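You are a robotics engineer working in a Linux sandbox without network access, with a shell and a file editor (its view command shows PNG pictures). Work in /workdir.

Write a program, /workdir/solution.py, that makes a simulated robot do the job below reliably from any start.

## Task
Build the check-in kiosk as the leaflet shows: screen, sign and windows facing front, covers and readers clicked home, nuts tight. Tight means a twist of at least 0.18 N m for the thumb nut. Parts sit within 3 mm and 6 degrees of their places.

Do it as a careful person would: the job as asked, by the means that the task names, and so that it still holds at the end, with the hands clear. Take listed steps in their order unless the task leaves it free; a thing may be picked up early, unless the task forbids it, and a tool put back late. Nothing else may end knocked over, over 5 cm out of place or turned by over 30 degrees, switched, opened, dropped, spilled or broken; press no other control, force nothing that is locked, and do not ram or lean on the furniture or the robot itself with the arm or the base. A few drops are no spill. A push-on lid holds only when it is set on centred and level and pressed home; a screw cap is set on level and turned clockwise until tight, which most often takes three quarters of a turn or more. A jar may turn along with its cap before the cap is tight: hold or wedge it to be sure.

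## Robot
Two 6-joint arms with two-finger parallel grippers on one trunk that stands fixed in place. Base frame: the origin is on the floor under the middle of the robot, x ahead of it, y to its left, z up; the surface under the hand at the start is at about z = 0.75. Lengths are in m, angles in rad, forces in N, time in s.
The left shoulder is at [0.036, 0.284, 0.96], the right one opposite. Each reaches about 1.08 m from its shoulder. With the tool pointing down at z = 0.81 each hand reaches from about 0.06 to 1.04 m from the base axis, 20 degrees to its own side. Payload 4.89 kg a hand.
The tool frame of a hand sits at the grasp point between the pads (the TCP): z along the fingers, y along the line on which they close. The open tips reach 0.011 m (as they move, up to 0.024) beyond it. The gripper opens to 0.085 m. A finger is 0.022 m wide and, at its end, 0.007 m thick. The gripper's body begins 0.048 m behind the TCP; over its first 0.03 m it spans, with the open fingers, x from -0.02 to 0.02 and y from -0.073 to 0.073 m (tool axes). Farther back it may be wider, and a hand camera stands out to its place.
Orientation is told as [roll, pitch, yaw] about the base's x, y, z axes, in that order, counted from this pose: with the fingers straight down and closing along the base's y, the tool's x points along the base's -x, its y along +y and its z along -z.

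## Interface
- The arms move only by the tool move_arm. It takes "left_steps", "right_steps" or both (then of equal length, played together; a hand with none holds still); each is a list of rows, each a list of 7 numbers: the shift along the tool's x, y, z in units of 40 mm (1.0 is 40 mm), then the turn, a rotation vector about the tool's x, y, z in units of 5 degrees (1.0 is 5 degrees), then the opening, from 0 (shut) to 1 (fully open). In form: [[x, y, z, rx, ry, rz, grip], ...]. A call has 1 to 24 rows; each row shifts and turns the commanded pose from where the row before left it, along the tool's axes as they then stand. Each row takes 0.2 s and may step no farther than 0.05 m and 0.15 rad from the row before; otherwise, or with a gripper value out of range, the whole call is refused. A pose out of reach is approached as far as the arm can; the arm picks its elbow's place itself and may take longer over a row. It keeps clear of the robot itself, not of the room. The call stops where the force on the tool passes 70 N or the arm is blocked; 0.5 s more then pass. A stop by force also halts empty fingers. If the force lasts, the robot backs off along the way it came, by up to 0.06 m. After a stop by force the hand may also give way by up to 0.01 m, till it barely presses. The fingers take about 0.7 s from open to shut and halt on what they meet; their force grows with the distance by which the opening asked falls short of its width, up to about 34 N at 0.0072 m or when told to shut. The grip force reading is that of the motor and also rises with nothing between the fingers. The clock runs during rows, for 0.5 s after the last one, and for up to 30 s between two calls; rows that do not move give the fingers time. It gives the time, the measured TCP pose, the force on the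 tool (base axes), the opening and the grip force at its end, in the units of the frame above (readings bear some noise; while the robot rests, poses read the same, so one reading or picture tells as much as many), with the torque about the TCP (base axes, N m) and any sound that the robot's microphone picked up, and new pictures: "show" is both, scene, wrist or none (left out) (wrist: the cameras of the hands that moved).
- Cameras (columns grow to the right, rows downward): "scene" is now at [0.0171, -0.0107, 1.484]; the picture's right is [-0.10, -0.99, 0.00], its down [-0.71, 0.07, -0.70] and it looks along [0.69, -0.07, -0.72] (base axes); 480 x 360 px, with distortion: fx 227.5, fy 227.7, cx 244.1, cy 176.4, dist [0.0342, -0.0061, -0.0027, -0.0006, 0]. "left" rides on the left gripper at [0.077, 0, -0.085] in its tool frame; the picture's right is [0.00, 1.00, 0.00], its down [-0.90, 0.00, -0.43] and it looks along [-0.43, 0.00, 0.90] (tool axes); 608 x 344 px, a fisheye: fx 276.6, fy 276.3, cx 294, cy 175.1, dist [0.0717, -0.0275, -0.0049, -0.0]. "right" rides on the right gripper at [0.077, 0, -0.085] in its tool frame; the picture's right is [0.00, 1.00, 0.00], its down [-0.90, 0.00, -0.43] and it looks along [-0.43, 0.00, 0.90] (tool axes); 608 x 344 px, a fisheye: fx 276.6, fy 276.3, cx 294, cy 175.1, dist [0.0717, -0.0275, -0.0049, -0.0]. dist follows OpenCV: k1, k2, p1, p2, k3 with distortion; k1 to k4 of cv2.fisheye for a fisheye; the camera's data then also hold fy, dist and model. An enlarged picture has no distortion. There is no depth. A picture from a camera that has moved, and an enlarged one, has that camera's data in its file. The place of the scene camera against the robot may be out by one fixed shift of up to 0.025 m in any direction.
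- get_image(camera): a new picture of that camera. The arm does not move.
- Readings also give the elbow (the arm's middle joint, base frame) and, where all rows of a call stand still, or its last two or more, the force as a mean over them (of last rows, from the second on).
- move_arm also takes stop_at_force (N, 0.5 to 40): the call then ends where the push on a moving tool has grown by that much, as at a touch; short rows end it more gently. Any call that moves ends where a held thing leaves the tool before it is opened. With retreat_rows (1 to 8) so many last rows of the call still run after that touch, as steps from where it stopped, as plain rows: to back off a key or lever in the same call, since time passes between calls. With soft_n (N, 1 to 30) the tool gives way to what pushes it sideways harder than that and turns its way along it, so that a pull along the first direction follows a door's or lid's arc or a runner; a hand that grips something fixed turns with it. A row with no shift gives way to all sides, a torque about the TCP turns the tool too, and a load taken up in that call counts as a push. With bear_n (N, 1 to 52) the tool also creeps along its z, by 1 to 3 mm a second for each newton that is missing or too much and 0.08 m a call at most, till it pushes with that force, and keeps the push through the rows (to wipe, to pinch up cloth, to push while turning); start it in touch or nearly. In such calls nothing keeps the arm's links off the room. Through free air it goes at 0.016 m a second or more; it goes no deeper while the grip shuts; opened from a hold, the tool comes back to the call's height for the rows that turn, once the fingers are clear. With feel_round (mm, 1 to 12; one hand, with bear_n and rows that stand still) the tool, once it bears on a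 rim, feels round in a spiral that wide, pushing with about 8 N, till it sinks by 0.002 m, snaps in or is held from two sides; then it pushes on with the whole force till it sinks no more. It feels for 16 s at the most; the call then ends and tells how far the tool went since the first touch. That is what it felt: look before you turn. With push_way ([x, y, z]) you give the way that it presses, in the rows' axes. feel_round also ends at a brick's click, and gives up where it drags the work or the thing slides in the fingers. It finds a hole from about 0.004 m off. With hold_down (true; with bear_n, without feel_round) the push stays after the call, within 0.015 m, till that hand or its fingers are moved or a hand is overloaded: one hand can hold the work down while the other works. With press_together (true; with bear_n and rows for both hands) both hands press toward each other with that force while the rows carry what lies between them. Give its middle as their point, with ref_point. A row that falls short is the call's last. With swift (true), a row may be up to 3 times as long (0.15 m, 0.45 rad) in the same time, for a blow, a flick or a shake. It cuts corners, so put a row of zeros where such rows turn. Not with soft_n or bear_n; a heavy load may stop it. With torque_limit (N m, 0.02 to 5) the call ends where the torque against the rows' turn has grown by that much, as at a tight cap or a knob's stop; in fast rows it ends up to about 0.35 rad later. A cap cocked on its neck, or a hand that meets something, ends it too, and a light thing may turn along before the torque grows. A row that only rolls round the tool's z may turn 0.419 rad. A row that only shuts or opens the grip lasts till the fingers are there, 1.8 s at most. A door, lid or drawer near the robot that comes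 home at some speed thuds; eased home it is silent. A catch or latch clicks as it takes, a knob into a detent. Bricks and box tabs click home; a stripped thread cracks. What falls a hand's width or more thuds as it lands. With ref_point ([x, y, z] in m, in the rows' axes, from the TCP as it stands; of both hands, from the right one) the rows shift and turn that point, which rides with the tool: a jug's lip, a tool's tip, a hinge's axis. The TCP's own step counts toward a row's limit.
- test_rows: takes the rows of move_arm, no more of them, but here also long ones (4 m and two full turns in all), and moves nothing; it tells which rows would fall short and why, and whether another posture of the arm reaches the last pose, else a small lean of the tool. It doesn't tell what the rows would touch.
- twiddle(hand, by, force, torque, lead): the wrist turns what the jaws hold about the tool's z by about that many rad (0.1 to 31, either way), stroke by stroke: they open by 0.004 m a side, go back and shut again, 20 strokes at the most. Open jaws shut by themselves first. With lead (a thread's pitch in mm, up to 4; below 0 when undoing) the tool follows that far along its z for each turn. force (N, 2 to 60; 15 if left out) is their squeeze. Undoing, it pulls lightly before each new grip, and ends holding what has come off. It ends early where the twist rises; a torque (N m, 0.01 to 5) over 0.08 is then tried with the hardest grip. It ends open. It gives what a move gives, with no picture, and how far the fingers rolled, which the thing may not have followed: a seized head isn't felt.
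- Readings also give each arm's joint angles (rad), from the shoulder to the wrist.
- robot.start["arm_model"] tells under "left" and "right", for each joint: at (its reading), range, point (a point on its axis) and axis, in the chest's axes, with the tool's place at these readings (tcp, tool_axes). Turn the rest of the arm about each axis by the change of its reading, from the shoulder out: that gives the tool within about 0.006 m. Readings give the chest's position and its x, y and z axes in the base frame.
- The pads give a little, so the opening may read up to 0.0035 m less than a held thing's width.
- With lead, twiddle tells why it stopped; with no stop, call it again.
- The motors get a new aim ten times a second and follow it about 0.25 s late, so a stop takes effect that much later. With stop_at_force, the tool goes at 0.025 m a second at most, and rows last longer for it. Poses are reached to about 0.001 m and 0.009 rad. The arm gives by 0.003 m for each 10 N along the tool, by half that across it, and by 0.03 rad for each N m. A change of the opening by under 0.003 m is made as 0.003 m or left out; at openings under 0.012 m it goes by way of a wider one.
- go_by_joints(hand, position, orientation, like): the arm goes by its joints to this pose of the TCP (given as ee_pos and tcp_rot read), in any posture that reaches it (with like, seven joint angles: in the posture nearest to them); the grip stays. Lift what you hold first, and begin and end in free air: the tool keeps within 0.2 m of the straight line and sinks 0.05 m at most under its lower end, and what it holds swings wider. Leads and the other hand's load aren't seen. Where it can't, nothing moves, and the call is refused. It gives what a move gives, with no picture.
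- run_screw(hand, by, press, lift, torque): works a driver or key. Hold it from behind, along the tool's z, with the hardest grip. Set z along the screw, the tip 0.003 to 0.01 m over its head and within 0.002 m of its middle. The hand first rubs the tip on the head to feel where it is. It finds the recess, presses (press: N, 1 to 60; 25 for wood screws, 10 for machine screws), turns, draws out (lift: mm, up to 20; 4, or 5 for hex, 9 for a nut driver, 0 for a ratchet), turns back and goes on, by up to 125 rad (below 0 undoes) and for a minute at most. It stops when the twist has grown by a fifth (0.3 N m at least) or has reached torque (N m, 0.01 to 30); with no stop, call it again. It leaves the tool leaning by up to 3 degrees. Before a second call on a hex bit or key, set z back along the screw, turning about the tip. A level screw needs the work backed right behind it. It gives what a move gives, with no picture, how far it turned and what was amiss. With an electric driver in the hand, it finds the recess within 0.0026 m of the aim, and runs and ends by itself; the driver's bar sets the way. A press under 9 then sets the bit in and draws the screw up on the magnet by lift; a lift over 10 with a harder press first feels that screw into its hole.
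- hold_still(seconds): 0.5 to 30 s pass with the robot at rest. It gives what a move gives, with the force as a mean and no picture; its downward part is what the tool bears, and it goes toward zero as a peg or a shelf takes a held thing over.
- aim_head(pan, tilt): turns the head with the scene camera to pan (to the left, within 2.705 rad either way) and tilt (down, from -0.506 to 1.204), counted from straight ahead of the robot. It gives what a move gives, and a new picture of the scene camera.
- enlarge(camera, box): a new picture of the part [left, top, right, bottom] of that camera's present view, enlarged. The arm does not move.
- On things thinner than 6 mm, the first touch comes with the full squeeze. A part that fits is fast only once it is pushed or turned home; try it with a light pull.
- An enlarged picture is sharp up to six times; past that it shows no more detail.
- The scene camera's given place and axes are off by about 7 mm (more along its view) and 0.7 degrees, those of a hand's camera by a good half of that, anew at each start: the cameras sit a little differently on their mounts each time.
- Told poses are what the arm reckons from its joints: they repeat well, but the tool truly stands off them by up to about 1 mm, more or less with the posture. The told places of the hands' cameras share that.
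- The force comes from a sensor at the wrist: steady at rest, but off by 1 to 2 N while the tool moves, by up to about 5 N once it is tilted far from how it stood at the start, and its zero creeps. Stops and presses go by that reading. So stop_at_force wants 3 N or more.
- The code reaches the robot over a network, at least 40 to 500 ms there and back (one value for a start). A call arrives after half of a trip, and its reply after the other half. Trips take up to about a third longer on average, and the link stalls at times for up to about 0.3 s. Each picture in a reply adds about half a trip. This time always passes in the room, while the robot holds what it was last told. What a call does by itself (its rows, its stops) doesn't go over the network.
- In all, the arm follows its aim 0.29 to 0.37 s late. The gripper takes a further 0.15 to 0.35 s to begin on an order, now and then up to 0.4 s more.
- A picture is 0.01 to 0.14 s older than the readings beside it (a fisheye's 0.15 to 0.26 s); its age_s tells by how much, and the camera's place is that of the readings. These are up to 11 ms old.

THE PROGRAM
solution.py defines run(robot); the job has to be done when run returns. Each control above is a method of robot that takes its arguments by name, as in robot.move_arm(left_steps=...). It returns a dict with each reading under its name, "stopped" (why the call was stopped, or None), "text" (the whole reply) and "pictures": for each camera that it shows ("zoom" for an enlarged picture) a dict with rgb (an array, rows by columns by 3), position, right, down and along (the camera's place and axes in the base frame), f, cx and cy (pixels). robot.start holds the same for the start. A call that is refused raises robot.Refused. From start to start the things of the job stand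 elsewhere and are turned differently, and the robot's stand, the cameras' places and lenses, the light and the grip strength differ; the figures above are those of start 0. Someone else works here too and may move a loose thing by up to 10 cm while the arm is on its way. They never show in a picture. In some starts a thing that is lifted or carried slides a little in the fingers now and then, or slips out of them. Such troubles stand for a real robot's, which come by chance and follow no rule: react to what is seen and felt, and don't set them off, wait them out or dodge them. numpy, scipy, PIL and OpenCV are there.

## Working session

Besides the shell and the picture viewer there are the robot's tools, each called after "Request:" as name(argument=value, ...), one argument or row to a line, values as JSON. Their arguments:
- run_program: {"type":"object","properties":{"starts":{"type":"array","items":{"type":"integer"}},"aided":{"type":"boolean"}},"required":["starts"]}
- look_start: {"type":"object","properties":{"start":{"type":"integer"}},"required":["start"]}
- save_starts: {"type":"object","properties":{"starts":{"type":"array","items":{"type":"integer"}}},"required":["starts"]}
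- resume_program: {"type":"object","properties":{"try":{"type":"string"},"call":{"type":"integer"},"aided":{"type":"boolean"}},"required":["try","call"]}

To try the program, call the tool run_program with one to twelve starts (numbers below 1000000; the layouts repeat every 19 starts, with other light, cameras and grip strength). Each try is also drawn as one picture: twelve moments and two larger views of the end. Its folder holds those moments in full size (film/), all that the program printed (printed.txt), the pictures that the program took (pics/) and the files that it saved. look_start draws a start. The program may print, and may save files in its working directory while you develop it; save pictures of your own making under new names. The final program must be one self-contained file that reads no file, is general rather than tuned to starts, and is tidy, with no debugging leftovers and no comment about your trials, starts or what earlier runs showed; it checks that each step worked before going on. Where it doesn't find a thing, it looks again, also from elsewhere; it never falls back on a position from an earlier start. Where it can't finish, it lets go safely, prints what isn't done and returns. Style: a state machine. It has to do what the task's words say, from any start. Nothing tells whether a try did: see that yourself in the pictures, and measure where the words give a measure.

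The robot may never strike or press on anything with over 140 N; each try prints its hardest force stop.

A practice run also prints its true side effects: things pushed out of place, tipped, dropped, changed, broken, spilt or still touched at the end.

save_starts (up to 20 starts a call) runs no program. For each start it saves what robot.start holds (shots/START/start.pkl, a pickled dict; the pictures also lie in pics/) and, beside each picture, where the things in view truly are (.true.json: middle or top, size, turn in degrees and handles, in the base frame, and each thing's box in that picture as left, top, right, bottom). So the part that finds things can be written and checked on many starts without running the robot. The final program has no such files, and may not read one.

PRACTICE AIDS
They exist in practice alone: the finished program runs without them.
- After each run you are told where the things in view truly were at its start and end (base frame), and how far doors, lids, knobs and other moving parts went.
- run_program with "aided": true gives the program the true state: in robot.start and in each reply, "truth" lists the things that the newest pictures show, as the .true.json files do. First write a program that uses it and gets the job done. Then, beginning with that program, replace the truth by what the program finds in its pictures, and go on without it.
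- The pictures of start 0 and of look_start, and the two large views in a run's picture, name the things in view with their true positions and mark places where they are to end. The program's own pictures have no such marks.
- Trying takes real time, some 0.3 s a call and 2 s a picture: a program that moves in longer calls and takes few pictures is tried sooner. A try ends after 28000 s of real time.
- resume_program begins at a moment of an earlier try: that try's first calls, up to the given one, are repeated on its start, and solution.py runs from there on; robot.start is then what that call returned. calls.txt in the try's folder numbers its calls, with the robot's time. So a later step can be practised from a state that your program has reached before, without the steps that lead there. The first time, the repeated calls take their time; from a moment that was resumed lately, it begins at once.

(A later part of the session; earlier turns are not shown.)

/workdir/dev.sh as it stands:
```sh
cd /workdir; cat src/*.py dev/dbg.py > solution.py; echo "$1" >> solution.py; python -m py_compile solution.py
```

```bash
cd /workdir; cat src/g_task.py
```

```text
# ---------------------------------------------------------------- the state machine

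SURVEY_HEIGHT = 1.07
SURVEY_COLUMNS = {"right": (-0.64, -0.47, -0.3, -0.13), "left": (0.55, 0.38, 0.21, 0.04)}
SEARCH_RADII = (0.24, 0.36, 2.0, 2.0)
VISITS = 20
NUT_TORQUE = 0.28
HOPS = sorted((1.2 * np.array([0.87 * i, j + i % 2 / 2]) for i in range(-2, 3) for j in range(-2, 3 - i % 2)), key=norm)


class State(enum.Enum):
    SURVEY = enum.auto()
    CALIBRATE = enum.auto()
    NEXT = enum.auto()
    SEARCH = enum.auto()
    LOOK = enum.auto()
    PLAN = enum.auto()
    PUSH = enum.auto()
    DRAG = enum.auto()
    APPROACH = enum.auto()
    GRASP = enum.auto()
    LIFT = enum.auto()
    CARRY = enum.auto()
    LAY_DOWN = enum.auto()
    HAND_OVER = enum.auto()
    FIND_BASE = enum.auto()
    ALIGN = enum.auto()
    ENTER = enum.auto()
    THREAD = enum.auto()
    PRESS = enum.auto()
    BACK_OUT = enum.auto()
    TIGHTEN = enum.auto()
    RELEASE = enum.auto()
    CHECK = enum.auto()
    FINISH = enum.auto()
    GIVE_UP = enum.auto()
    DONE = enum.auto()


class Job:
    """Each state is the method of the same name: it does its work and gives the next state."""

    def __init__(self, robot):
        right, left = self.arms = Arm(robot, "right"), Arm(robot, "left")
        right.other, left.other = left, right
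        self.robot, self.bench = robot, Bench()
        self.first_views, self.views, self.leads = [], [], []
        self.place = self.thing = self.move = self.arm = self.held = self.lost_at = self.free = self.haul = None
        self.final = self.home = False
        self.sweeps = self.misfits = 0
        self.visits = collections.Counter()

    def step(self, state):
        self.visits[state] += 1
        if self.visits[state] > (3 if state is State.SURVEY else VISITS):
            return State.GIVE_UP
        if self.held is not None and not self.holding():
            return self.slipped()
        try:
            return getattr(self, state.name.lower())()
        except self.robot.Refused as reason:
            print("Refused:", reason)
            return State.DONE if State.GIVE_UP in self.visits else State.GIVE_UP

    def slipped(self):
        """A part that left the pads right over one end of its move is looked for there first."""
        thing = self.thing
        thing.pose, thing.felt, self.held = self.arm.tool @ self.held, False, None
        for stop in (self.move.start, self.move.end):
            if stop.rise and norm((thing.middle - apply(stop.pose, thing.kind.shape.mid))[:2]) < 0.02:
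                thing.pose = stop.pose
                return State.LOOK
        return State.SEARCH

    def again(self, state):
        """Tries a state anew with the part in hand; the third time, the part is set aside instead."""
        self.misfits += 1
        return state if self.misfits % 3 or not self.holding() else self.set_aside()

    def set_aside(self):
        self.move, self.final = plan_aside(self.bench, self.thing, self.move), False
        return State.CARRY

    # ---- moving and looking

    def holding(self):
        return self.arm.width > self.move.width - min(5 * MM, self.move.width / 2)

    def load(self, arm):
        """The solids of what this hand holds, in its tool's frame."""
        return self.thing.kind.shape.solids.at(self.held) if arm is self.arm and self.held is not None else Boxes()

    def obstacles(self, arm):
        """What this hand has to keep clear of."""
        if self.held is None:
            return self.bench.obstacles()
        return self.bench.obstacles(self.thing) + self.load(arm.other).at(arm.other.tool)

    def travel(self, arm, goal):
        """Takes the hand, with what it holds, to the goal by a free way."""
        load = self.load(arm)
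        corners = plan_path(arm, goal, self.obstacles(arm), load)
        return corners is not None and not arm.go(*corners, step=0.03 if len(load) else 0.045)["stopped"]

    def parked(self, arm):
        return gap(arm.tool, arm.parked)[0] < 0.01

    def park(self, arm):
        return self.parked(arm) or self.travel(arm, arm.parked)

    def take_up(self, arm, target, sides, obstacles):
        """Takes the camera to the first of these sides of the target that it can get to."""
        for T in itertools.islice(viewpoints(arm, target, sides, obstacles), 8):
            if self.travel(arm, T):
                arm.open(FULL_OPEN)
                return True
        return False

    def watch(self, arm, target, radius, side):
        """A view of the target from about that side, in a list that is empty where there is no way to it."""
        obstacles = self.obstacles(arm)
        arrived = self.take_up(arm, target, open_sides(arm, target, radius, side, obstacles), obstacles)
        return [arm.look(target, radius)] if arrived else []

    def sweep(self, arms, middle=Z, radius=np.inf):
        """Views of the table from above, all over or round one spot; every other sweep looks from in between."""
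        views, between = [], self.sweeps % 2
        for arm in arms:
            spots = [(x - 0.08 * between, y + 0.04 * between) for i, y in enumerate(SURVEY_COLUMNS[arm.side])
                     for x in (0.52, 0.65, 0.78, 0.9)[::(-1) ** i]]
            for spot in spots:
                if norm(spot - middle[:2] - (0.04, 0)) < radius:
                    T = pose((*spot, SURVEY_HEIGHT), FINGERS_DOWN)
                    while not arm.reaches(T):
                        T = shifted(T, 0.01 * unit((arm.shoulder - T[:3, 3]) * (1, 1, 0)))
                    if self.park(arm.other) and self.travel(arm, T):
                        arm.open(FULL_OPEN)
                        views.append(arm.look(apply(arm.tool, (0.03, 0, 0.3)), 0.23))
        return views

    # ---- finding things

    def survey(self):
        for arm in self.arms:
            arm.go(shifted(arm.tool, Z * (SURVEY_HEIGHT + 0.03 - arm.tool[2, 3])))
        self.first_views = self.sweep(self.arms)
        return State.CALIBRATE

    def calibrate(self):
        bench, found = self.bench, []
        for arm in self.arms[::-1]:
            own = [view for view in self.first_views if view.camera is arm.camera]
            relief = Relief(own, (0.4, -0.35), (1.0, 0.3))
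            base = relief.search(BASE, [BASE.resting(np.eye(3))], 1)[0][1]
            self.park(arm.other)
            views = []
            for yaw, lean, distance in ((0, 0.25, 0.38), (0, 0.7, 0.36), (1.4, 0.65, 0.38), (1.6, 0.1, 0.31),
                                        (-1.6, 0.1, 0.36), (-1.4, 0.65, 0.36), (2.5 * arm.mirror[1], 0.3, 0.32)):
                nearer = unit((arm.shoulder - base[:3, 3]) * (1, 1, 0)) * 0.02
                poses = (arm.aim(base[:3, 3] + k * nearer, distance, yaw, lean, 0.25) for k in range(8))
                T = next(filter(arm.reaches, poses), None)
                if T is not None and not arm.go(T, rest=3)["stopped"]:
                    views.append(arm.look(base[:3, 3], 0.16))
            arm.go(shifted(arm.tool, Z * max(SURVEY_HEIGHT - arm.tool[2, 3], 0.01)))
            bench.base = calibrate(arm.camera, views, base)
            found.append(agreement(BASE.shape, bench.base, views)[0])
        if min(found) < 0.55:
            for arm in self.arms:
                arm.camera = Camera()
            bench.base = None
            return State.SURVEY
        bench.spot_leaflet(self.first_views)
        relief = Relief(self.first_views, *WORK_AREA)
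        bench.spot_parts(relief)
        bench.spot_boards(relief)
        bench.mark_ground()
        for view in self.first_views:
            view.shrink()
        return State.NEXT

    def next(self):
        self.visits.clear()
        self.place = next((place for place in LEAFLET_STEPS if place not in self.bench.fitted), None)
        if self.place is None:
            return State.FINISH
        self.move = self.lost_at = None
        self.home, self.sweeps, self.leads = False, 0, []
        goal = apply(self.bench.base, self.place.pose[:3, 3])
        things = [thing for thing in self.bench.loose if thing.kind is self.place.kind]
        return self.choose(min(things, key=lambda thing: norm(thing.middle - goal), default=None))

    def choose(self, thing):
        self.thing = thing
        if thing is None:
            return State.SEARCH
        self.arm = min(self.arms, key=lambda arm: norm(arm.shoulder - thing.middle))
        return State.LOOK

    def search(self):
        """Follows up the next lead; where none is left, sweeps the table more widely than before."""
        bench, kind = self.bench, self.place.kind
        if self.thing is not None:
            bench.loose.remove(self.thing)
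            self.lost_at, self.thing = self.lost_at if self.sweeps else self.thing.middle, None
        if not self.leads:
            if self.sweeps == len(SEARCH_RADII):
                return State.GIVE_UP
            middle, radius = (Z, 2.0) if self.lost_at is None else (self.lost_at, SEARCH_RADII[self.sweeps])
            views = self.sweep(sorted(self.arms, key=self.parked), middle, radius)
            self.sweeps += 1
            low, high = (np.clip(middle[:2] + way * radius, *WORK_AREA) for way in (-1, 1))
            before = self.first_views * (self.lost_at is not None and self.sweeps < len(SEARCH_RADII))
            self.leads = bench.spot(kind, kind.falls(), Relief(views, low, high, bench.obstacles()), 2,
                                    20 + 10 * self.sweeps, before)
        bench.loose += self.leads[:1]
        return self.choose(self.leads.pop(0) if self.leads else None)

    def pair_of_views(self, thing):
        toward = unit((self.arm.shoulder - thing.middle) * (1, 1, 0))
        return [view for turn in (-1.2, 1.2)
                for view in self.watch(self.arm, thing.middle, thing.radius, rot(Z * turn) @ toward + 1.4 * Z)]

    def look(self):
        arm, bench, thing, kind = self.arm, self.bench, self.thing, self.thing.kind
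        self.park(arm.other)
        others, views = bench.obstacles(thing), self.pair_of_views(thing)
        T = locate(kind, thing.pose, views, others)
        if GLIMPSED / 2 < likelihood(kind, T, views, others) < WELL_SEEN:
            views += self.watch(arm, thing.middle, thing.radius, Z)
            T = locate(kind, thing.pose, views, others)
        buried = kind.buried(T, bench.obstacles(thing, scenery=False)) > BURIED
        if likelihood(kind, T, views, others) < SEEN or (buried and self.sweeps):
            return State.SEARCH
        tried = [-Z]
        for guess in T @ np.array(kind.alike) if kind.face else ():
            normal = guess[:3, :3] @ kind.face[1]
            if max(np.dot(tried, normal)) < 0.7 and print_contrast(kind, guess, views, others) is None:
                if facing(kind, T, views, others)[1]:
                    break
                tried.append(normal)
                views += self.watch(arm, thing.middle, thing.radius, normal + 0.8 * Z)
        if thing.felt:
            T = min((T @ turn @ S for turn in kind.alike for S in kind.same), key=lambda T: gap(T, thing.pose)[1])
        thing.pose = settle(kind, T if thing.felt else facing(kind, T, views, others)[0], views, others)
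        self.views = views
        for other in bench.neighbours(thing) if self.sweeps else ():
            bench.refit(other, views)
        return self.accept() if self.home and self.in_place() else State.PLAN

    def locate_base(self, arm):
        bench, middle = self.bench, self.bench.base[:3, 3]
        toward = unit((arm.shoulder - middle) * (1, 1, 0))
        views = [view for turn in (-1, 0, 1) for view in self.watch(arm, middle, 0.3, rot(Z * turn) @ toward + 1.4 * Z)]
        T = hunt(bench.kiosk, around(bench.base, middle, (X, Y, Z), (112, 112, 30), (4, 4, 2)), views, 2)
        T = fit(bench.kiosk, T, views, (5, 4, 3, 2, 1.5, 1), weight=ON_TOP)
        bench.base = max((bench.base, T), key=lambda T: agreement(bench.kiosk, T, views)[0])

    def find_base(self):
        """Finds the base where it has been moved to, and sees whether the hold on the part still suits it."""
        self.locate_base(self.arm.other)
        self.move = Move(0, self.arm, self.move.n, self.move.start, seat(self.bench, self.thing, self.place))
        return self.set_aside() if self.move.put is None else self.again(State.CARRY)

    # ---- picking up and carrying

    def plan(self):
        bench, thing, arms = self.bench, self.thing, (self.arm, self.arm.other)
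        goal, self.haul = seat(bench, thing, self.place), None
        self.move, self.final = plan_move(bench, thing, goal, arms)
        if self.move is None and goal.easiest(arms) == np.inf:
            self.haul = plan_drag(bench, thing, self.place, arms)
            if self.haul is None:
                return State.GIVE_UP
            self.move, self.final = plan_move(bench, thing, seat(bench, thing, self.place, self.haul[0]), arms)
        if self.move is None:
            return State.PUSH
        if self.haul and (self.final or self.move.sequel):
            return State.DRAG
        if self.move.arm is not self.arm:
            self.arm = self.move.arm
            return State.LOOK
        return State.APPROACH

    def shove(self, shift, arm, first, force):
        """Pushes with the shut fingers from that pose on; gives how far the pushed thing went."""
        self.arm, way, moved = arm, unit(shift), 0
        arm.open(0)
        if self.park(arm.other) and self.travel(arm, shifted(first, RISE * Z)):
            if not arm.go(first, step=0.004, stop_at_force=4)["stopped"]:
                arm.go(shifted(first, shift + RUN_UP * way), step=0.003, stop_at_force=force)
                moved = max((arm.tool - first)[:3, 3] @ way - RUN_UP, 0)
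                arm.go(shifted(arm.tool, -way * (RUN_UP + min(moved, 0.006))), step=0.002, rest=0)
            arm.go(shifted(arm.tool, RISE * Z), step=0.008)
        return way * moved

    def push(self):
        """Makes room for a grip by shoving the part or a neighbour."""
        plan = plan_push(self.bench, self.thing, (self.arm, self.arm.other))
        if plan is None:
            return State.SEARCH
        mover, shift = plan[:2]
        moved = self.shove(*plan[1:], force=7)
        mover.pose, mover.felt, self.thing.fumbles = shifted(mover.pose, moved), False, []
        mover.jams += [unit(shift)] * bool(norm(moved) < 0.7 * norm(shift))
        if mover is not self.thing:
            self.bench.refit(mover, self.pair_of_views(mover))
        return State.LOOK

    def drag(self):
        """Slides the kiosk a little where no hand can hold the part at its place."""
        self.bench.base = shifted(self.bench.base, self.shove(*self.haul, force=40))
        self.locate_base(self.arm)
        return self.choose(self.thing)

    def above_pick(self):
        return shifted(self.move.pick, way_up(self.move.pick) * self.move.start.rise)

    def approach(self):
        arm, thing, move = self.arm, self.thing, self.move
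        shape, others = thing.kind.shape, self.bench.obstacles(thing)
< truncated lines 323-335 >
...f.thing, self.move
        arm.go(self.above_pick(), rest=0)
        if arm.go(move.pick, step=0.005, stop_at_force=6)["stopped"]:
            arm.go(shifted(arm.tool, way_up(arm.tool) * 2 * MM))
        if gap(arm.tool, move.pick)[0] < 5 * MM:
            arm.open(0)
        if not (arm.grip == 0 and -5 * MM < arm.width - move.width < 3 * MM):
            empty = arm.width < 2 * MM
            self.fumbled()
            return State.SEARCH if empty and (self.sweeps or len(thing.fumbles) > 1) else State.LOOK
        self.held, self.free, arm.heard = inv(arm.tool) @ thing.pose, arm.force, ""
        self.home, self.misfits, self.sweeps, self.leads = False, 0, 0, []
        if self.started():
            return State.TIGHTEN if thing.kind is NUT else State.PRESS
        return State.LIFT

    def fumbled(self):
        self.held = None
        self.thing.fumbles.append(self.move.pick)
        self.arm.open(self.move.width + self.move.start.opening)
        self.arm.go(self.above_pick(), step=0.01)

    def lift(self):
        """Lifts the part, and sets it back if it is caught, cocked, or by its width lies on another side."""
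        arm, thing, move, kind = self.arm, self.thing, self.move, self.thing.kind
        stuck = arm.go(self.above_pick(), step=0.008, stop_at_force=12)["stopped"]
        if not self.holding():
            return self.slipped()
        turns = np.array(kind.alike[:1] if kind.face else kind.alike)
        sizes = np.abs((self.held @ turns)[:, 1, :3]) @ kind.shape.size
        errors = np.abs(sizes - sizes[0] + move.width - arm.width)
        errors[0] -= 0.5 * MM
        thing.felt = np.ptp(sizes) > MM and errors.min() < 0.6 * MM
        thing.pose = thing.pose @ turns[errors.argmin()]
        if not stuck and errors.argmin() == 0 and arm.width < move.width + 1.2 * MM:
            thing.fumbles.clear()
            return State.CARRY
        arm.go(move.pick, step=0.004, stop_at_force=4)
        self.fumbled()
        return State.LOOK

    def started(self):
        """Whether the part stands in the mouth of its place already, the right way round."""
        off, turn = gap(self.arm.tool, self.target(self.height()))
        return self.final and self.height() < self.place.depth and off < 4 * MM and turn < 0.15

    def target(self, height):
        """The tool pose that holds the part so high above where the move ends."""
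        goal = self.bench.base @ self.place.pose if self.final else self.move.end.pose
        kind = self.thing.kind
        if kind.round:
            planned = self.move.put @ self.held
            upright = Z if planned[:3, 2] @ goal[:3, 2] > 0 else -Z
            axes = rot(swing(planned[:3, 2], goal[:3, :3] @ upright)) @ planned[:3, :3]
            T = pose(apply(goal, kind.shape.mid) - axes @ kind.shape.mid, axes) @ inv(self.held)
        else:
            T = min(goal @ kind.same @ inv(self.held), key=lambda T: gap(T, self.move.put)[1])
        return shifted(T, Z * height)

    def carry(self):
        if not (self.park(self.arm.other) and self.travel(self.arm, self.target(self.move.end.rise))):
            return self.again(State.CARRY)
        return State.ALIGN if self.final else State.HAND_OVER if self.move.sequel else State.LAY_DOWN

    def follow(self, views):
        """Updates how the part sits between the pads."""
        tool = self.arm.tool
        self.held = inv(tool) @ slide(self.thing.kind.shape, tool @ self.held, tool, views,
                                      self.bench.obstacles(self.thing))

    def lay_down(self):
        arm, shape = self.arm, self.thing.kind.shape
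        self.follow([arm.look(apply(arm.tool @ self.held, shape.mid), norm(shape.size) / 2 + 0.015)])
        arm.go(self.target(0.008), step=0.005, stop_at_force=4)
        if self.holding():
            arm.go(self.target(-0.006), step=0.0008, stop_at_force=3)
        if not self.holding():
            return State.LAY_DOWN
        self.let_go()
        return State.LOOK

    def hand_over(self):
        giver, taker, sequel, shape = self.arm, self.arm.other, self.move.sequel, self.thing.kind.shape
        grip, radius = inv(sequel.start.pose) @ sequel.pick, norm(shape.size) / 2 + 0.015
        if not self.travel(taker, backed_off(giver.tool @ self.held @ grip)):
            return self.again(State.HAND_OVER)
        taker.open(sequel.width + 0.016)
        views = [arm.look(apply(giver.tool @ self.held, shape.mid), radius) for arm in (giver, taker)]
        self.follow(views)
        T = fit(shape, giver.tool @ self.held, views[1:], (3, 2, 1.5, 1), weight=belief((2, 2, 2, 0.4, 0.4, 0.4)))
        taker.go(backed_off(T @ grip), rest=0)
        if self.holding() and not taker.go(T @ grip, step=0.005, stop_at_force=5)["stopped"]:
            taker.open(0)
            if abs(taker.width - sequel.width) < 2.5 * MM:
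                giver.open(self.move.width + 0.016)
                giver.go(backed_off(giver.tool), step=0.008)
                self.arm, self.move, self.held, self.final = taker, sequel, inv(grip), True
                return State.CARRY
            taker.open(sequel.width + 0.016)
        taker.go(backed_off(taker.tool), step=0.008)
        return self.again(State.HAND_OVER)

    def let_go(self):
        arm, move = self.arm, self.move
        self.thing.pose, self.held = arm.tool @ self.held, None
        arm.open(max(move.width + move.end.opening, 0.014))
        arm.go(shifted(arm.tool, way_up(arm.tool) * min(move.end.rise, 0.06)), step=0.008)

    # ---- fitting

    def height(self):
        """How far above its seat the part is."""
        return self.arm.tool[2, 3] - self.target(0)[2, 3]

    def down(self):
        return [float(v) for v in -self.arm.tool[2, :3]]

    def second_view(self, target, screens):
        """The other hand's view, set right by the kiosk in it, in a list that is empty where that hand is away."""
        bench, helper = self.bench, self.arm.other
        if self.parked(helper):
            return []
        view = helper.look(target, norm(self.thing.kind.shape.size) / 2 + 0.05)
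        poses = around(bench.base, target, view.pose[:3, :3].T, (6, 6, 0.5), (0.5, 0.5, 0.25))
        seen = fit(bench.kiosk, hunt(bench.kiosk, poses, [view], 0.4, screens), [view], (1.5, 1.5, 1, 1), screens,
                   belief((2, 2, 2, 0.3, 0.3, 0.3)))
        view.tool = bench.base @ inv(seen) @ view.tool
        return [view]

    def bring_helper(self):
        """Takes the other hand's camera to a new side from which it sees the held part well."""
        arm, helper, shape = self.arm, self.arm.other, self.thing.kind.shape
        tool = self.target(self.place.depth + 15 * MM)
        middle = apply(tool @ self.held, shape.mid)
        screens = self.bench.obstacles(self.thing).grown(5 * MM) + arm.body(tool)
        used = unit(apply(helper.tool, CAMERA[:3, 3]) - middle) * (not self.parked(helper))
        sides = [side for side in telling_sides(shape, tool @ self.held, tool, screens) if side @ used < 0.85]
        obstacles = self.obstacles(helper)
        for roll in range(0, 360, 20 if self.place.kind is NUT else 360):
            obstacles += arm.body(self.target(0) @ turned(Z, roll))
        self.take_up(helper, middle - 0.01 * Z, sides, obstacles)

    def align(self):
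        arm, bench, place, shape = self.arm, self.bench, self.place, self.thing.kind.shape
        self.bring_helper()
        wide = 25 * MM, 0.14, (3, 3, 1, 0.1, 0.1, 2)
        close = 12 * MM, norm(shape.size[:2]) / 2 + 0.03, (1, 1, 0.2, 0.05, 0.05, 0.2)
        for count, (above, radius, spread) in enumerate([wide] + [close] * 3):
            if arm.go(self.target(place.depth + above), step=0.01)["stopped"] or not self.holding():
                return State.BACK_OUT
            entry = apply(bench.base @ place.pose, (place.depth + above) * Z)
            view, load, before = arm.look(entry, radius), self.load(arm).at(arm.tool), self.held
            bench.base = fit(bench.kiosk, bench.base, [view], (3, 2, 1.5, 1, 1), load, belief(spread))
            if agreement(bench.kiosk, bench.base, [view], load)[0] < 0.3:
                return State.FIND_BASE
            self.follow([view] + self.second_view((entry + apply(arm.tool @ self.held, shape.mid)) / 2, load))
            if count and shape.travel(before, self.held) < 2.5 * MM:
                break
        arm.go(self.target(place.depth + 4 * MM), step=0.004, rest=3)
        self.free, arm.heard = arm.force, ""
        return State.THREAD if place.ends else State.ENTER

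    def enter(self):
        arm, place = self.arm, self.place
        arm.go(self.target(place.depth - 3.5 * MM), step=0.001, rest=3)
        if arm.force[2] - self.free[2] > 3 and self.holding():
            arm.play([arm.tool] * 2, bear_n=8, feel_round=3, push_way=self.down())
        if self.height() > place.depth - 2 * MM:
            return State.BACK_OUT
        return State.TIGHTEN if place.kind is NUT else State.PRESS

    def poised(self, x, y, z):
        """The tool pose that holds a long part off its entry by x, and by y and z at either end (mm)."""
        place = self.place
        entry = shifted(self.bench.base @ place.pose, place.depth * Z)
        axes = rot(swing(X, np.array([2 * place.ends[0], y[1] - y[0], z[1] - z[0]])))
        return entry @ pose(np.array([x, np.mean(y), np.mean(z)]) * MM, axes) @ inv(entry) @ self.target(place.depth)

    def dips(self, above, *below):
        """Whether the part sinks to these poses without meeting anything; if not, it is raised again."""
        arm = self.arm
        arm.go(above, step=0.003, rest=3)
        free = arm.force
        for T in below:
            if arm.go(T, step=0.001, rest=3)["stopped"] or arm.force[2] - free[2] > 1.8:
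                arm.go(above, step=0.002, rest=0)
                return False
        return True

    def thread(self):
        """Feels one end of a long part into its post, and then the other."""
        back, depths = self.place.ends[1], (3, -2.5, -5)
        for x, y in HOPS:
            if not self.holding() or self.dips(*(self.poised(x + back, (y, y), (z, z + 8)) for z in depths)):
                for dx, dy in HOPS:
                    poses = [self.poised(x + dx - back, (y, y + dy), (-5, z)) for z in depths]
                    if not self.holding() or self.dips(*poses):
                        self.arm.go(self.poised(x + dx / 2, (y, y + dy), (-7, -7)), step=0.001, rest=3)
                        return State.PRESS
                break
        return State.BACK_OUT

    def press(self):
        arm, place, snags = self.arm, self.place, 0
        while self.height() > 4 * MM and snags < 2 and self.holding():
            way = 0.2 * MM * (arm.force - self.free) * (1, 1, 0) - Z * min(self.height() - 2 * MM, 0.028)
            snags += bool(arm.go(shifted(arm.tool, way), step=0.004, rest=3, stop_at_force=8)["stopped"])
        for push in (place.push, place.push + 14):
            if not self.holding() or self.height() > 0.035:
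                break
            arm.play([arm.tool] * 8, bear_n=push, push_way=self.down())
            self.home = "snap" in arm.heard if place.clicks else self.height() < 2.5 * MM
            if self.home:
                return State.RELEASE
        return State.BACK_OUT

    def back_out(self):
        """Draws a part that does not go in up again, to try anew or to grip it anew."""
        arm, move = self.arm, self.move
        arm.go(shifted(arm.tool, Z * 3 * MM), step=0.002)
        free = shifted(arm.tool, Z * max(move.end.rise - self.height(), 0))
        if arm.go(free, step=0.005, stop_at_force=12)["stopped"] and self.holding():
            arm.play([arm.tool] * 8, bear_n=self.place.push, push_way=self.down())
            self.home = self.place.kind is not NUT
            return State.RELEASE
        return self.again(State.ALIGN)

    def tighten(self):
        arm, move = self.arm, self.move
        height = self.height()
        self.thing.pose, self.held = arm.tool @ self.held, inv(move.put) @ move.end.pose
        far, turn = gap(arm.tool, self.target(height))
        if far > 1.2 * MM or turn > 0.025:
            arm.open(move.width + 0.01)
            arm.go(self.target(height), step=0.002)
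            arm.open(0)
        for _ in range(5):
            reason = arm.call("twiddle", hand=arm.side, by=31, force=20, torque=NUT_TORQUE, lead=1)["stopped"]
            if reason:
                break
        self.home = "torque" in (reason or "")
        self.let_go()
        return State.CHECK

    def release(self):
        self.let_go()
        return State.CHECK

    def in_place(self):
        kind, goal = self.place.kind, self.bench.base @ self.place.pose
        T = self.thing.pose
        turn = (min(angle(T[:3, 2], (goal @ S)[:3, 2]) for S in kind.same) if kind.round
                else min(gap(T, goal @ S)[1] for S in kind.same))
        return norm(self.thing.middle - apply(goal, kind.shape.mid)) < 2.5 * MM and turn < np.radians(4.5)

    def check(self):
        arm, bench, place, thing = self.arm, self.bench, self.place, self.thing
        shape = place.kind.shape
        views = [arm.look(thing.middle, max(norm(shape.size) / 2 + 0.03, 0.07))]
        bench.base = fit(bench.kiosk, bench.base, views, (2, 1.5, 1, 1), thing.boxes,
                         belief((1, 1, 0.3, 0.05, 0.05, 0.3)))
        views += self.second_view(thing.middle, thing.boxes)
        self.park(arm.other)
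        goal, others = bench.base @ place.pose, bench.obstacles(thing)
        poses = around(goal, goal[:3, 3], (Z, goal[:3, 0], Y), (25, 12, 0), (1, 1, 1))
        guesses = (0.08, goal), (0, hunt(shape, poses, views, 0.5, others))
        fits = [(bonus, fit(shape, T, views, (2, 1.5, 1, 1), others, belief((1, 1, 3, 1, 1, 2))))
                for bonus, T in guesses]
        thing.pose = max(fits, key=lambda entry: entry[0] + agreement(shape, entry[1], views, others)[0])[1]
        seen = agreement(shape, thing.pose, views, others)[0] > SEEN
        return self.accept() if self.home and seen and self.in_place() else State.LOOK

    def accept(self):
        self.bench.loose.remove(self.thing)
        self.bench.add_fitted(self.place)
        return State.NEXT

    def finish(self):
        for arm in self.arms:
            self.park(arm)
        return State.DONE

    def give_up(self):
        """Sets down what is held, at a free spot if there is a way to one, and says what is left to do."""
        arm = self.arm
        print("Not done:", ", ".join(place.kind.name for place in LEAFLET_STEPS if place not in self.bench.fitted))
        if self.held is not None:
            self.set_aside()
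            self.carry()
            arm.go(shifted(arm.tool, Z * (TABLE - arm.tool[2, 3])), step=0.002, stop_at_force=3)
            self.let_go()
        return State.FINISH


def run(robot):
    job, state = Job(robot), State.SURVEY
    while state is not State.DONE:
        state = job.step(state)
```

```bash
cd /workdir; cat dev/dbg.py; cat dev/t8.py | head -40
```

```text
# ---- development harness
import pickle, os, time, io, sys, traceback
np.set_printoptions(precision=3, suppress=True, linewidth=220)
G = globals()
def log(*a):
    print(*a, file=open('log.txt', 'a'))
def _ids():
    ids = {id(v): ('g', k) for k, v in G.items() if isinstance(v, (Kind,)) or (isinstance(v, type) and v.__module__ == __name__)}
    ids.update({id(p): ('p', i) for i, p in enumerate(LEAFLET_STEPS)})
    ids.update({id(b[0]): ('b', i) for i, b in enumerate(BOARDS)})
    ids.update({id(s): ('s', s.name) for s in State})
    return ids
def dump(obj, f):
    ids = _ids()
    class P(pickle.Pickler):
        def persistent_id(self, o):
            if isinstance(o, Proxy): return ('r', 0)
            if isinstance(o, View): return ('v', o.file, o.camera.side)
            return ids.get(id(o))
    P(open(f, 'wb')).dump(obj)
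def load(f, robot=None):
    pend = []
    class U(pickle.Unpickler):
        def persistent_load(self, k):
            if k[0] == 'v':
                v = loadview(k[1]); pend.append((v, k[2])); return v
            return {'g': lambda: G[k[1]], 'p': lambda: LEAFLET_STEPS[k[1]], 'b': lambda: BOARDS[k[1]][0], 's': lambda: State.__members__.get(k[1], State.DONE), 'r': lambda: robot}[k[0]]()
    job, state = U(open(f, 'rb')).load()
    if 'first_views' not in job.__dict__:
        d = os.path.dirname(os.path.dirname(f)) + '/vw/'; job.first_views = [loadview(d + '%d.pkl' % n) for n in sorted(int(x[:-4]) for x in os.listdir(d))[:32] if n < 110]
        pend += [(v, v.camera.side) for v in job.first_views]
    if 'fixtures' in job.bench.__dict__: job.bench.leaflet = job.bench.__dict__.pop('fixtures')[1:]
    if job.bench.boards and job.bench.__dict__.get('safe_ground') is None: job.bench.mark_ground()
    for t in job.bench.loose + [job.thing] * (job.thing is not None): t.__dict__.setdefault('fumbles', []); t.__dict__.setdefault('felt', False); t.__dict__.setdefault('jams', [])
    for v, side in pend: v.camera = [a for a in job.arms if a.side == side][0].camera
    return job, state
def loadview(f):
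    d = pickle.load(open(f, 'rb')); c = Camera(); c.mount, c.plate, c.side = d['mount'], d['plate'], d['side']
    d['rgb'] = cv2.imdecode(d['png'], 1)
    v = View(d, d['tool'], c, Boxes(*d['fingers'])); v.file = f; v.truth = d.get('truth'); return v
class Proxy:
    def __init__(s, robot, n=0): s.r, s.n, s.start, s.truth, s.t, s.state = robot, n, robot.start, None, 0, None; s.Refused = robot.Refused
    def __getattr__(s, name):
        def f(**k):
            r = getattr(s.r, name)(**k); s.n += 1; s.truth = r.get('truth') or s.truth; s.t = r.get('t', s.t)
            open('texts.txt', 'a').write('#%d %s %s\n%s\n' % (s.n, name, {a: (b if 'steps' not in a else len(b)) for a, b in k.items()}, r['text']))
            if name != 'enlarge':
                side = k.get('hand') or ('left' if 'left_steps' in k else 'right')
                if s.state in VERBOSE or r['stopped'] or r.get('heard'):
                    h = job_.height() * 1e3 if job_.held is not None and job_.move is not None and s.state not in ('GRASP','CARRY','LIFT') else np.nan
                    log('    #%d %s %s h=%.1f F=%s M=%s w=%.1f %s %s' % (s.n, name[:4], ','.join('%s=%s' % (a, b) for a, b in k.items() if a in ('stop_at_force', 'bear_n', 'feel_round', 'soft_n', 'by')),
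                          h + (r[side + '_ee_pos'][2] - [a for a in job_.arms if a.side == side][0].tool[2, 3]) * 1e3, np.round(r.get(side + '_mean force', r[side + '_ft_force']), 1), np.round(r[side + '_moment'], 2), r[side + '_grip_width'] * 1e3, str(r['stopped'] or '').replace('stopped in row ', '').replace('the force on the tool changed by as much as was asked; the commanded pose now lies on the row', 'TOUCH')[:60], r.get('heard') or ''))
            return r
        return f
_look = Arm.look
def look_(self, *a, **k):
    v = _look(self, *a, **k); os.makedirs('vw', exist_ok=True); v.file = os.path.abspath('vw/%d.pkl' % self.robot.n); self.camera.side = self.side
    pickle.dump(dict(png=cv2.imencode('.png', v.rgb)[1], f=v.f, cx=v.centre[0] + .5, cy=v.centre[1] + .5, tool=v.tool, mount=self.camera.mount, plate=self.camera.plate, side=self.side,
                     fingers=(v.fingers.mid, v.fingers.half, v.fingers.axes), truth=self.robot.truth), open(v.file, 'wb'))
    audit(self, v)
    return v
TRUE = {'power pack': 'power pack', 'ballast block': 'ballast block', 'post': 'frame post', 'sill': 'tablet sill', 'tablet': 'check-in tablet', 'rail': 'frame rail', 'sign': 'header sign', 'orange reader': 'ticket scanner', 'blue reader': 'card reader'}
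seen_at = {}; events = []
def audit(arm, v, held=False):
    truth = arm.robot.truth or []; job = job_
    if held:
        T = v.tool @ job.held; m = apply(T, job.thing.kind.shape.mid); ts = [t for t in truth if t['name'] == TRUE.get(job.thing.kind.name, job.thing.kind.name)]
        if ts:
            t = min(ts, key=lambda t: norm(m - t['centre'])); e = (t['centre'] - m) @ v.tool[:3, :3] * 1e3; tilt = np.degrees(np.arccos(np.clip(T[2, 2], -1, 1)))
            if norm(e) > 2.5 or abs(tilt - t['tilt']) % 176 > 3.6:
                events.append('%d OFF %s %s tilt %d/%d' % (arm.robot.n, job.thing.kind.name, e.round(1), tilt, t['tilt'])); log('    ' + events[-1])
    for t in truth:
        name = t['name']
        if job.thing is not None and name == TRUE.get(job.thing.kind.name, job.thing.kind.name) and (arm.robot.state not in ('LOOK', 'APPROACH') or job.visits[State.GRASP]): seen_at.setdefault(name, []).append(t['centre']); continue
        if name in seen_at and min(norm(np.subtract(t['centre'], c)) for c in seen_at[name]) > .004 and len(seen_at[name]) > (name in ('ballast block', 'frame post', 'thumb nut') or 'board' in name):
            events.append('%d MOVED %s %s from %s' % (arm.robot.n, name, t['centre'], seen_at[name][-1])); log('    ' + events[-1])
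        if t['centre'] not in seen_at.setdefault(name, []): seen_at[name].append(t['centre'])
Arm.look = look_
def d6(A, B):
    return '%s %s' % (np.round((B[:3, 3] - A[:3, 3]) * 1e3, 1), np.round(np.degrees(rotvec(B[:3, :3] @ A[:3, :3].T)), 1))
_follow = Job.follow
def follow_(self, views):
    was = self.held; _follow(self, views); sh = self.thing.kind.shape; o = self.bench.obstacles(self.thing); M = pose(sh.mid); tool = self.arm.tool
    log('    follow', ' '.join('%.2f>%.2f/%d' % (agreement(sh, tool @ was, [v], o)[0], *agreement(sh, tool @ self.held, [v], o)) for v in views), d6(was @ M, self.held @ M),
        'kiosk', ' '.join('%.2f/%d' % agreement(self.bench.kiosk, self.bench.base, [v], self.load(self.arm).at(tool)) for v in views))
    audit(self.arm, views[0], True)
Job.follow = follow_
_in_place = Job.in_place
def in_place_(self):
    r = _in_place(self); M = pose(self.thing.kind.shape.mid); goal = self.bench.base @ self.place.pose
    log('    in_place', r, d6(min(goal @ self.thing.kind.same, key=lambda T: gap(T, self.thing.pose)[1]) @ M, self.thing.pose @ M)); return r
Job.in_place = in_place_
def run(robot):
    try: run_(robot)
    except Exception: print('CRASH', ''.join(traceback.format_exc().splitlines(True)[-7:])[-700:])
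def run_(robot):
    global job_, RESUME, UNTIL, DROPS
    os.makedirs('st', exist_ok=True)
    if isinstance(RESUME, list):
        def off(r):
            j = load('/workdir/runs/%s/st/%d.pkl' % r[0][:2])[0]; return sum(norm(a.tool[:3, 3] - robot.start[a.side + '_ee_pos']) for a in j.arms)
        r = min(RESUME, key=off); RESUME, UNTIL = r[:2]; DROPS = r[2] if len(r) > 2 else {}
    if RESUME:
        proxy = Proxy(robot, RESUME[1]); job, state = load('/workdir/runs/%s/st/%d.pkl' % RESUME[:2], proxy)
        if len(RESUME) > 2: state = State[RESUME[2]]
    else:
        proxy = Proxy(robot); job, state = Job(proxy), State.SURVEY
    for o, k, v in ((job, 'lost_at', None), (job, 'home', False), (job, 'free', job.arms[0].force), (job, 'sweeps', 0), (job, 'leads', []), (job, 'robot', proxy), (job, 'misfits', 0), (job.arms[0], 'heard', ''), (job.arms[1], 'heard', '')): o.__dict__.setdefault(k, v)
    if job.move is not None: job.move.__dict__.setdefault('sequel', None)
    job_ = job; t0 = time.time(); c0 = time.process_time(); trail = []
    while state is not State.DONE:
        if not os.path.exists('st/%d.pkl' % proxy.n): dump((job, state), 'st/%d.pkl' % proxy.n)
        if state is State.NEXT and len(job.bench.fitted) >= UNTIL: break
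        if state.name in STOP: break
        if state.name in FORCE: state = State[FORCE.pop(state.name)]
        proxy.state = state.name; n = proxy.n; held, base = job.held, job.bench.base; thing = job.thing; was = thing.pose if thing else None
        if state is State.CARRY and job.held is not None and DROPS and job.place.kind.name in DROPS: drop(job, DROPS.pop(job.place.kind.name))
        if state is State.CARRY and job.held is not None and job.holding() and job.place not in dropped and CHANCE:
            dropped.append(job.place); rng = np.random.default_rng([SEED, len(job.bench.fitted), int(abs(job.bench.base[1, 3]) * 1e2)])
            if rng.random() < CHANCE.get(job.place.kind.name, CHANCE['']): casual(job, rng)
        new = job.step(state); note = ''
        if state is State.NEXT and job.place: note = '==== %s t=%d real=%d cpu=%d' % (job.place.kind.name, proxy.t, time.time() - t0, time.process_time() - c0)
        if state is State.PLAN and job.move: note = '%s cost %.1f w %d tilt %d %d final %s' % (job.move.arm.side, job.move.cost, job.move.width * 1e3, *[np.degrees(angle(T[:3, 2], -Z)) for T in (job.move.pick, job.move.put)], job.final) + (' HAND' if job.move.sequel else '')
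        if state in (State.LOOK, State.APPROACH) and thing and new is not State.SEARCH: note = d6(shifted(was, was[:3, :3] @ thing.kind.shape.mid), shifted(thing.pose, thing.pose[:3, :3] @ thing.kind.shape.mid))
        if state is State.SEARCH and job.thing: note = 'found %s up %s' % (job.thing.middle.round(3), job.thing.pose[2, :3])
        if base is not None and job.bench.base is not None and base is not job.bench.base: note += ' base ' + d6(base, job.bench.base)
        log('%d %s %s' % (n, state.name, note)); trail.append(state.name[:2] if state is not State.NEXT else '\n%d %s' % (n, job.place.kind.name if job.place else ''))
        state = new
    usual = ('LO PL AP GR CA AL EN PR RE CH ', 'LO PL AP GR CA AL EN TI CH ', 'LO PL AP GR CA AL TH PR RE CH ', ' ', 'LO PL AP GR CA LA LO PL AP GR CA AL EN PR RE CH ')
    usual += tuple(u.replace('LO PL AP GR CA ', 'LO PL AP GR CA ' + r, 1) for u in usual for r in ('LO PL AP GR CA ', 'SE LO PL AP GR CA '))
    print([x for x in ' '.join(trail).split('\n') if ' '.join(w for w in x.split(' ') if w.isupper() or not w).replace('LO PL LO', 'LO').replace('GR LI CA', 'GR CA') not in usual and not x.endswith(' FI')][1:])
    print([e for e in events if 'MOVED' not in e][:16], [e for e in events if 'MOVED' in e][:4])
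    print('END t=%d real=%d cpu=%d' % (proxy.t, time.time() - t0, time.process_time() - c0))
def drop(job, how):
    # lets the part go on purpose: how = (share of the way to its place, roll about its length in degrees, height or None)
    arm = job.arm; rng = np.random.default_rng(SEED + arm.robot.n); s, roll, low = how or (rng.uniform(0.15, 0.95), rng.uniform(-25, 25), None)
    job.park(arm.other); goal = job.target(job.move.end.rise)
    p = arm.tool[:3, 3] * (1 - s) + goal[:3, 3] * s; p[0] = max(p[0], job.bench.base[0, 3] - .09)
    for z, sign in itertools.product(np.arange(low or max(arm.tool[2, 3], goal[2, 3]), 1.25, 0.02), (1, -1)):
        axes = (arm.tool if s < .5 else goal)[:3, :3]; T = pose((*p[:2], z), rot(axes @ (job.held[:3, 0] if not job.thing.kind.round else Y) * np.radians(roll * sign)) @ axes)
        if arm.reaches(T) and arm.reaches(backed_off(T)) and (hand_boxes(FULL_OPEN) + job.load(arm)).at(T).clearance(job.obstacles(arm)) > 0.012 and job.travel(arm, T): break
    arm.open(job.move.width + 0.02)
    if abs(roll) > 25 and not job.thing.kind.round: arm.go(backed_off(arm.tool) @ turned(Z, 0), step=0.03); arm.go(pose(arm.tool[:3, 3] + .05 * Z, axes))
    arm.open(0); log('    DROPPED at', arm.tool[:3, 3].round(3), s, roll)
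def casual(job, rng):
    arm = job.arm; job.park(arm.other); up = way_up(job.move.pick); u = rng.random() if U is None else U
    if u < .6: arm.go(shifted(job.move.pick, up * max(job.move.start.rise * (u < .3), rng.uniform(0.005, 0.12))) if u < .45 else shifted(arm.tool, up * .01), step=.01)
    else:
        corners = plan_path(arm, job.target(job.move.end.rise), job.obstacles(arm), job.load(arm)) or [arm.tool]
        path = [T for A, B in zip([arm.tool] + corners, corners) for T in arm.line(A, B, .02)]
        arm.play(path[:int(len(path) * rng.uniform(.3, 1)) + 1])
    arm.open(job.move.width + 0.02); arm.open(0); log('    DROPPED at', arm.tool[:3, 3].round(3)); events.append('drop ' + job.place.kind.name[:6])
STOP = (); U = None; dropped = []; CHANCE = {}; FORCE = {}
DROPS = {}; SEED = 0
RESUME = None; UNTIL = 99; VERBOSE = ('PUSH', 'DRAG', 'HAND_OVER', 'ENTER', 'PRESS', 'TIGHTEN', 'THREAD')
# survey regression
exec(open('/workdir/dev/ld.py').read())
RUNS=['022_start11','026_start12','021_start15','026_start16','022_start4','022_start5','022_start6','022_start8','022_start9','026_start10','026_start13','026_start14','026_start17','032_start19','032_start20','032_start22','032_start24','032_start27','032_start36']
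a=sys.argv[1:]
for run in (RUNS[int(a[0])::2] if a and len(a[0])==1 else a or RUNS):
    job,st=S_(run,175);V=job.first_views;t0=time.time();b=Bench();b.base=S_(run,int(states(run,'NEXT')[0][0]))[0].bench.base
    truth={t['name']+str(t['centre']):t for v in V for t in v.truth or []}.values()
    b.spot_leaflet(V);relief=Relief(V,*WORK_AREA);b.spot_parts(relief);b.spot_boards(relief)
    out=[]
    for x in b.loose:
        l=likelihood(x.kind,x.pose,V,b.obstacles(x));ts=[t for t in truth if t['name']==NAMES.get(x.kind)]
        e=min([norm(x.middle-t['centre']) for t in ts],default=0)
        if l<.45 or e>.004: out.append('%s %.2f %dmm'%(x.kind.name,l,e*1e3))
    print(run,'leaf',(b.leaflet.mid[0]-b.base[:3,3])[:2].round(2),'missing',[k.name for k in LOOSE_KINDS if b.missing(k)],out,['%.2f'%agreement(x.kind.shape,x.pose,V,b.obstacles(x))[0] for x in b.boards],'%.0fs'%(time.time()-t0),flush=True)
```

```bash
cd /workdir; ./dev.sh "CHANCE={'':0.1,'tablet':0};SEED=11"; (OMP_NUM_THREADS=1 nohup sh -c 'python dev/t8.py 0; python dev/t8.py 1' > v/t8.txt 2>&1 &)
```

```text
(no output)
```

Request:
run_program(
  starts=[57,59,61,63,65,67],
  aided=true,
)

```text
start 57: the simulator could not run this start; take another

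start 59: the simulator could not run this start; take another

start 61: the simulator could not run this start; take another

start 63: the simulator could not run this start; take another

start 65: the simulator could not run this start; take another

start 67: the simulator could not run this start; take another
```

```bash
cd /workdir; ls -la runs | tail -8; df -h /workdir /tmp | cat; free -m; ps aux --sort=-%cpu | head -5; cat v/t8.txt; du -sh runs
```

```text
drwxr-xr-x   6 agent agent 4096 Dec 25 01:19 047_start39
drwxr-xr-x   6 agent agent 4096 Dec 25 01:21 048_start39
drwxr-xr-x   6 agent agent 4096 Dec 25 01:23 049_start57
drwxr-xr-x   6 agent agent 4096 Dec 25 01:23 049_start59
drwxr-xr-x   6 agent agent 4096 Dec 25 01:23 049_start61
drwxr-xr-x   6 agent agent 4096 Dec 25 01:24 049_start63
drwxr-xr-x   6 agent agent 4096 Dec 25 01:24 049_start65
drwxr-xr-x   6 agent agent 4096 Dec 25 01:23 049_start67
Filesystem      Size  Used Avail Use% Mounted on
/dev/vda        252G   44G   38G  55% /
/dev/vda        252G   44G   38G  55% /
               total        used        free      shared  buff/cache   available
Mem:            3984        1205        2060          13         972        2778
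Swap:              0           0           0
USER       PID %CPU %MEM    VSZ   RSS TTY      STAT START   TIME COMMAND
root        51  2.2  0.0      0     0 ?        S    Dec24  17:59 [kswapd0]
root         1  0.6  0.3  68056 15036 ?        S<Ll Dec24   5:10 /process_api --firecracker-init --addr 0.0.0.0:2024 --max-ws-buffer-size 32768 --block-local-connections --log-vsock-port 5002 --control-vsock-port 5001 --listen-vsock-port 2024 --tcp-readiness-only --auth-required
022_start11 leaf [ 0.29 -0.01] missing [] ['blue reader 0.40 0mm'] ['0.53', '0.50'] 321s
43G	runs
```

```bash
pkill -f dev/t8.py; pkill -f "dev/t8"; cd /workdir; for s in 57 59 61 63 65 67; do echo == $s; ls runs/049_start$s; tail -3 runs/049_start$s/log.txt; ls -la --time-style=full-iso runs/049_start$s/log.txt; done; dmesg 2>/dev/null | tail -5
```

```text
== 57
log.txt
pics
printed.txt
solution.py
st
texts.txt
vw
0 SURVEY 
-rw-r--r-- 1 agent agent 10 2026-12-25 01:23:52.048998001 +0000 runs/049_start57/log.txt
== 59
log.txt
pics
printed.txt
solution.py
st
texts.txt
vw
0 SURVEY 
-rw-r--r-- 1 agent agent 10 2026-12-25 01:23:44.148333220 +0000 runs/049_start59/log.txt
== 61
log.txt
pics
printed.txt
solution.py
st
texts.txt
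vw
0 SURVEY 
-rw-r--r-- 1 agent agent 10 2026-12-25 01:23:49.662755995 +0000 runs/049_start61/log.txt
== 63
log.txt
pics
printed.txt
solution.py
st
texts.txt
vw
0 SURVEY 
-rw-r--r-- 1 agent agent 10 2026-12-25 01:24:02.408684861 +0000 runs/049_start63/log.txt
== 65
log.txt
pics
printed.txt
solution.py
st
texts.txt
vw
0 SURVEY 
-rw-r--r-- 1 agent agent 10 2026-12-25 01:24:03.135060501 +0000 runs/049_start65/log.txt
== 67
log.txt
pics
printed.txt
solution.py
st
texts.txt
vw
0 SURVEY 
-rw-r--r-- 1 agent agent 10 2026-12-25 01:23:48.777027471 +0000 runs/049_start67/log.txt
```

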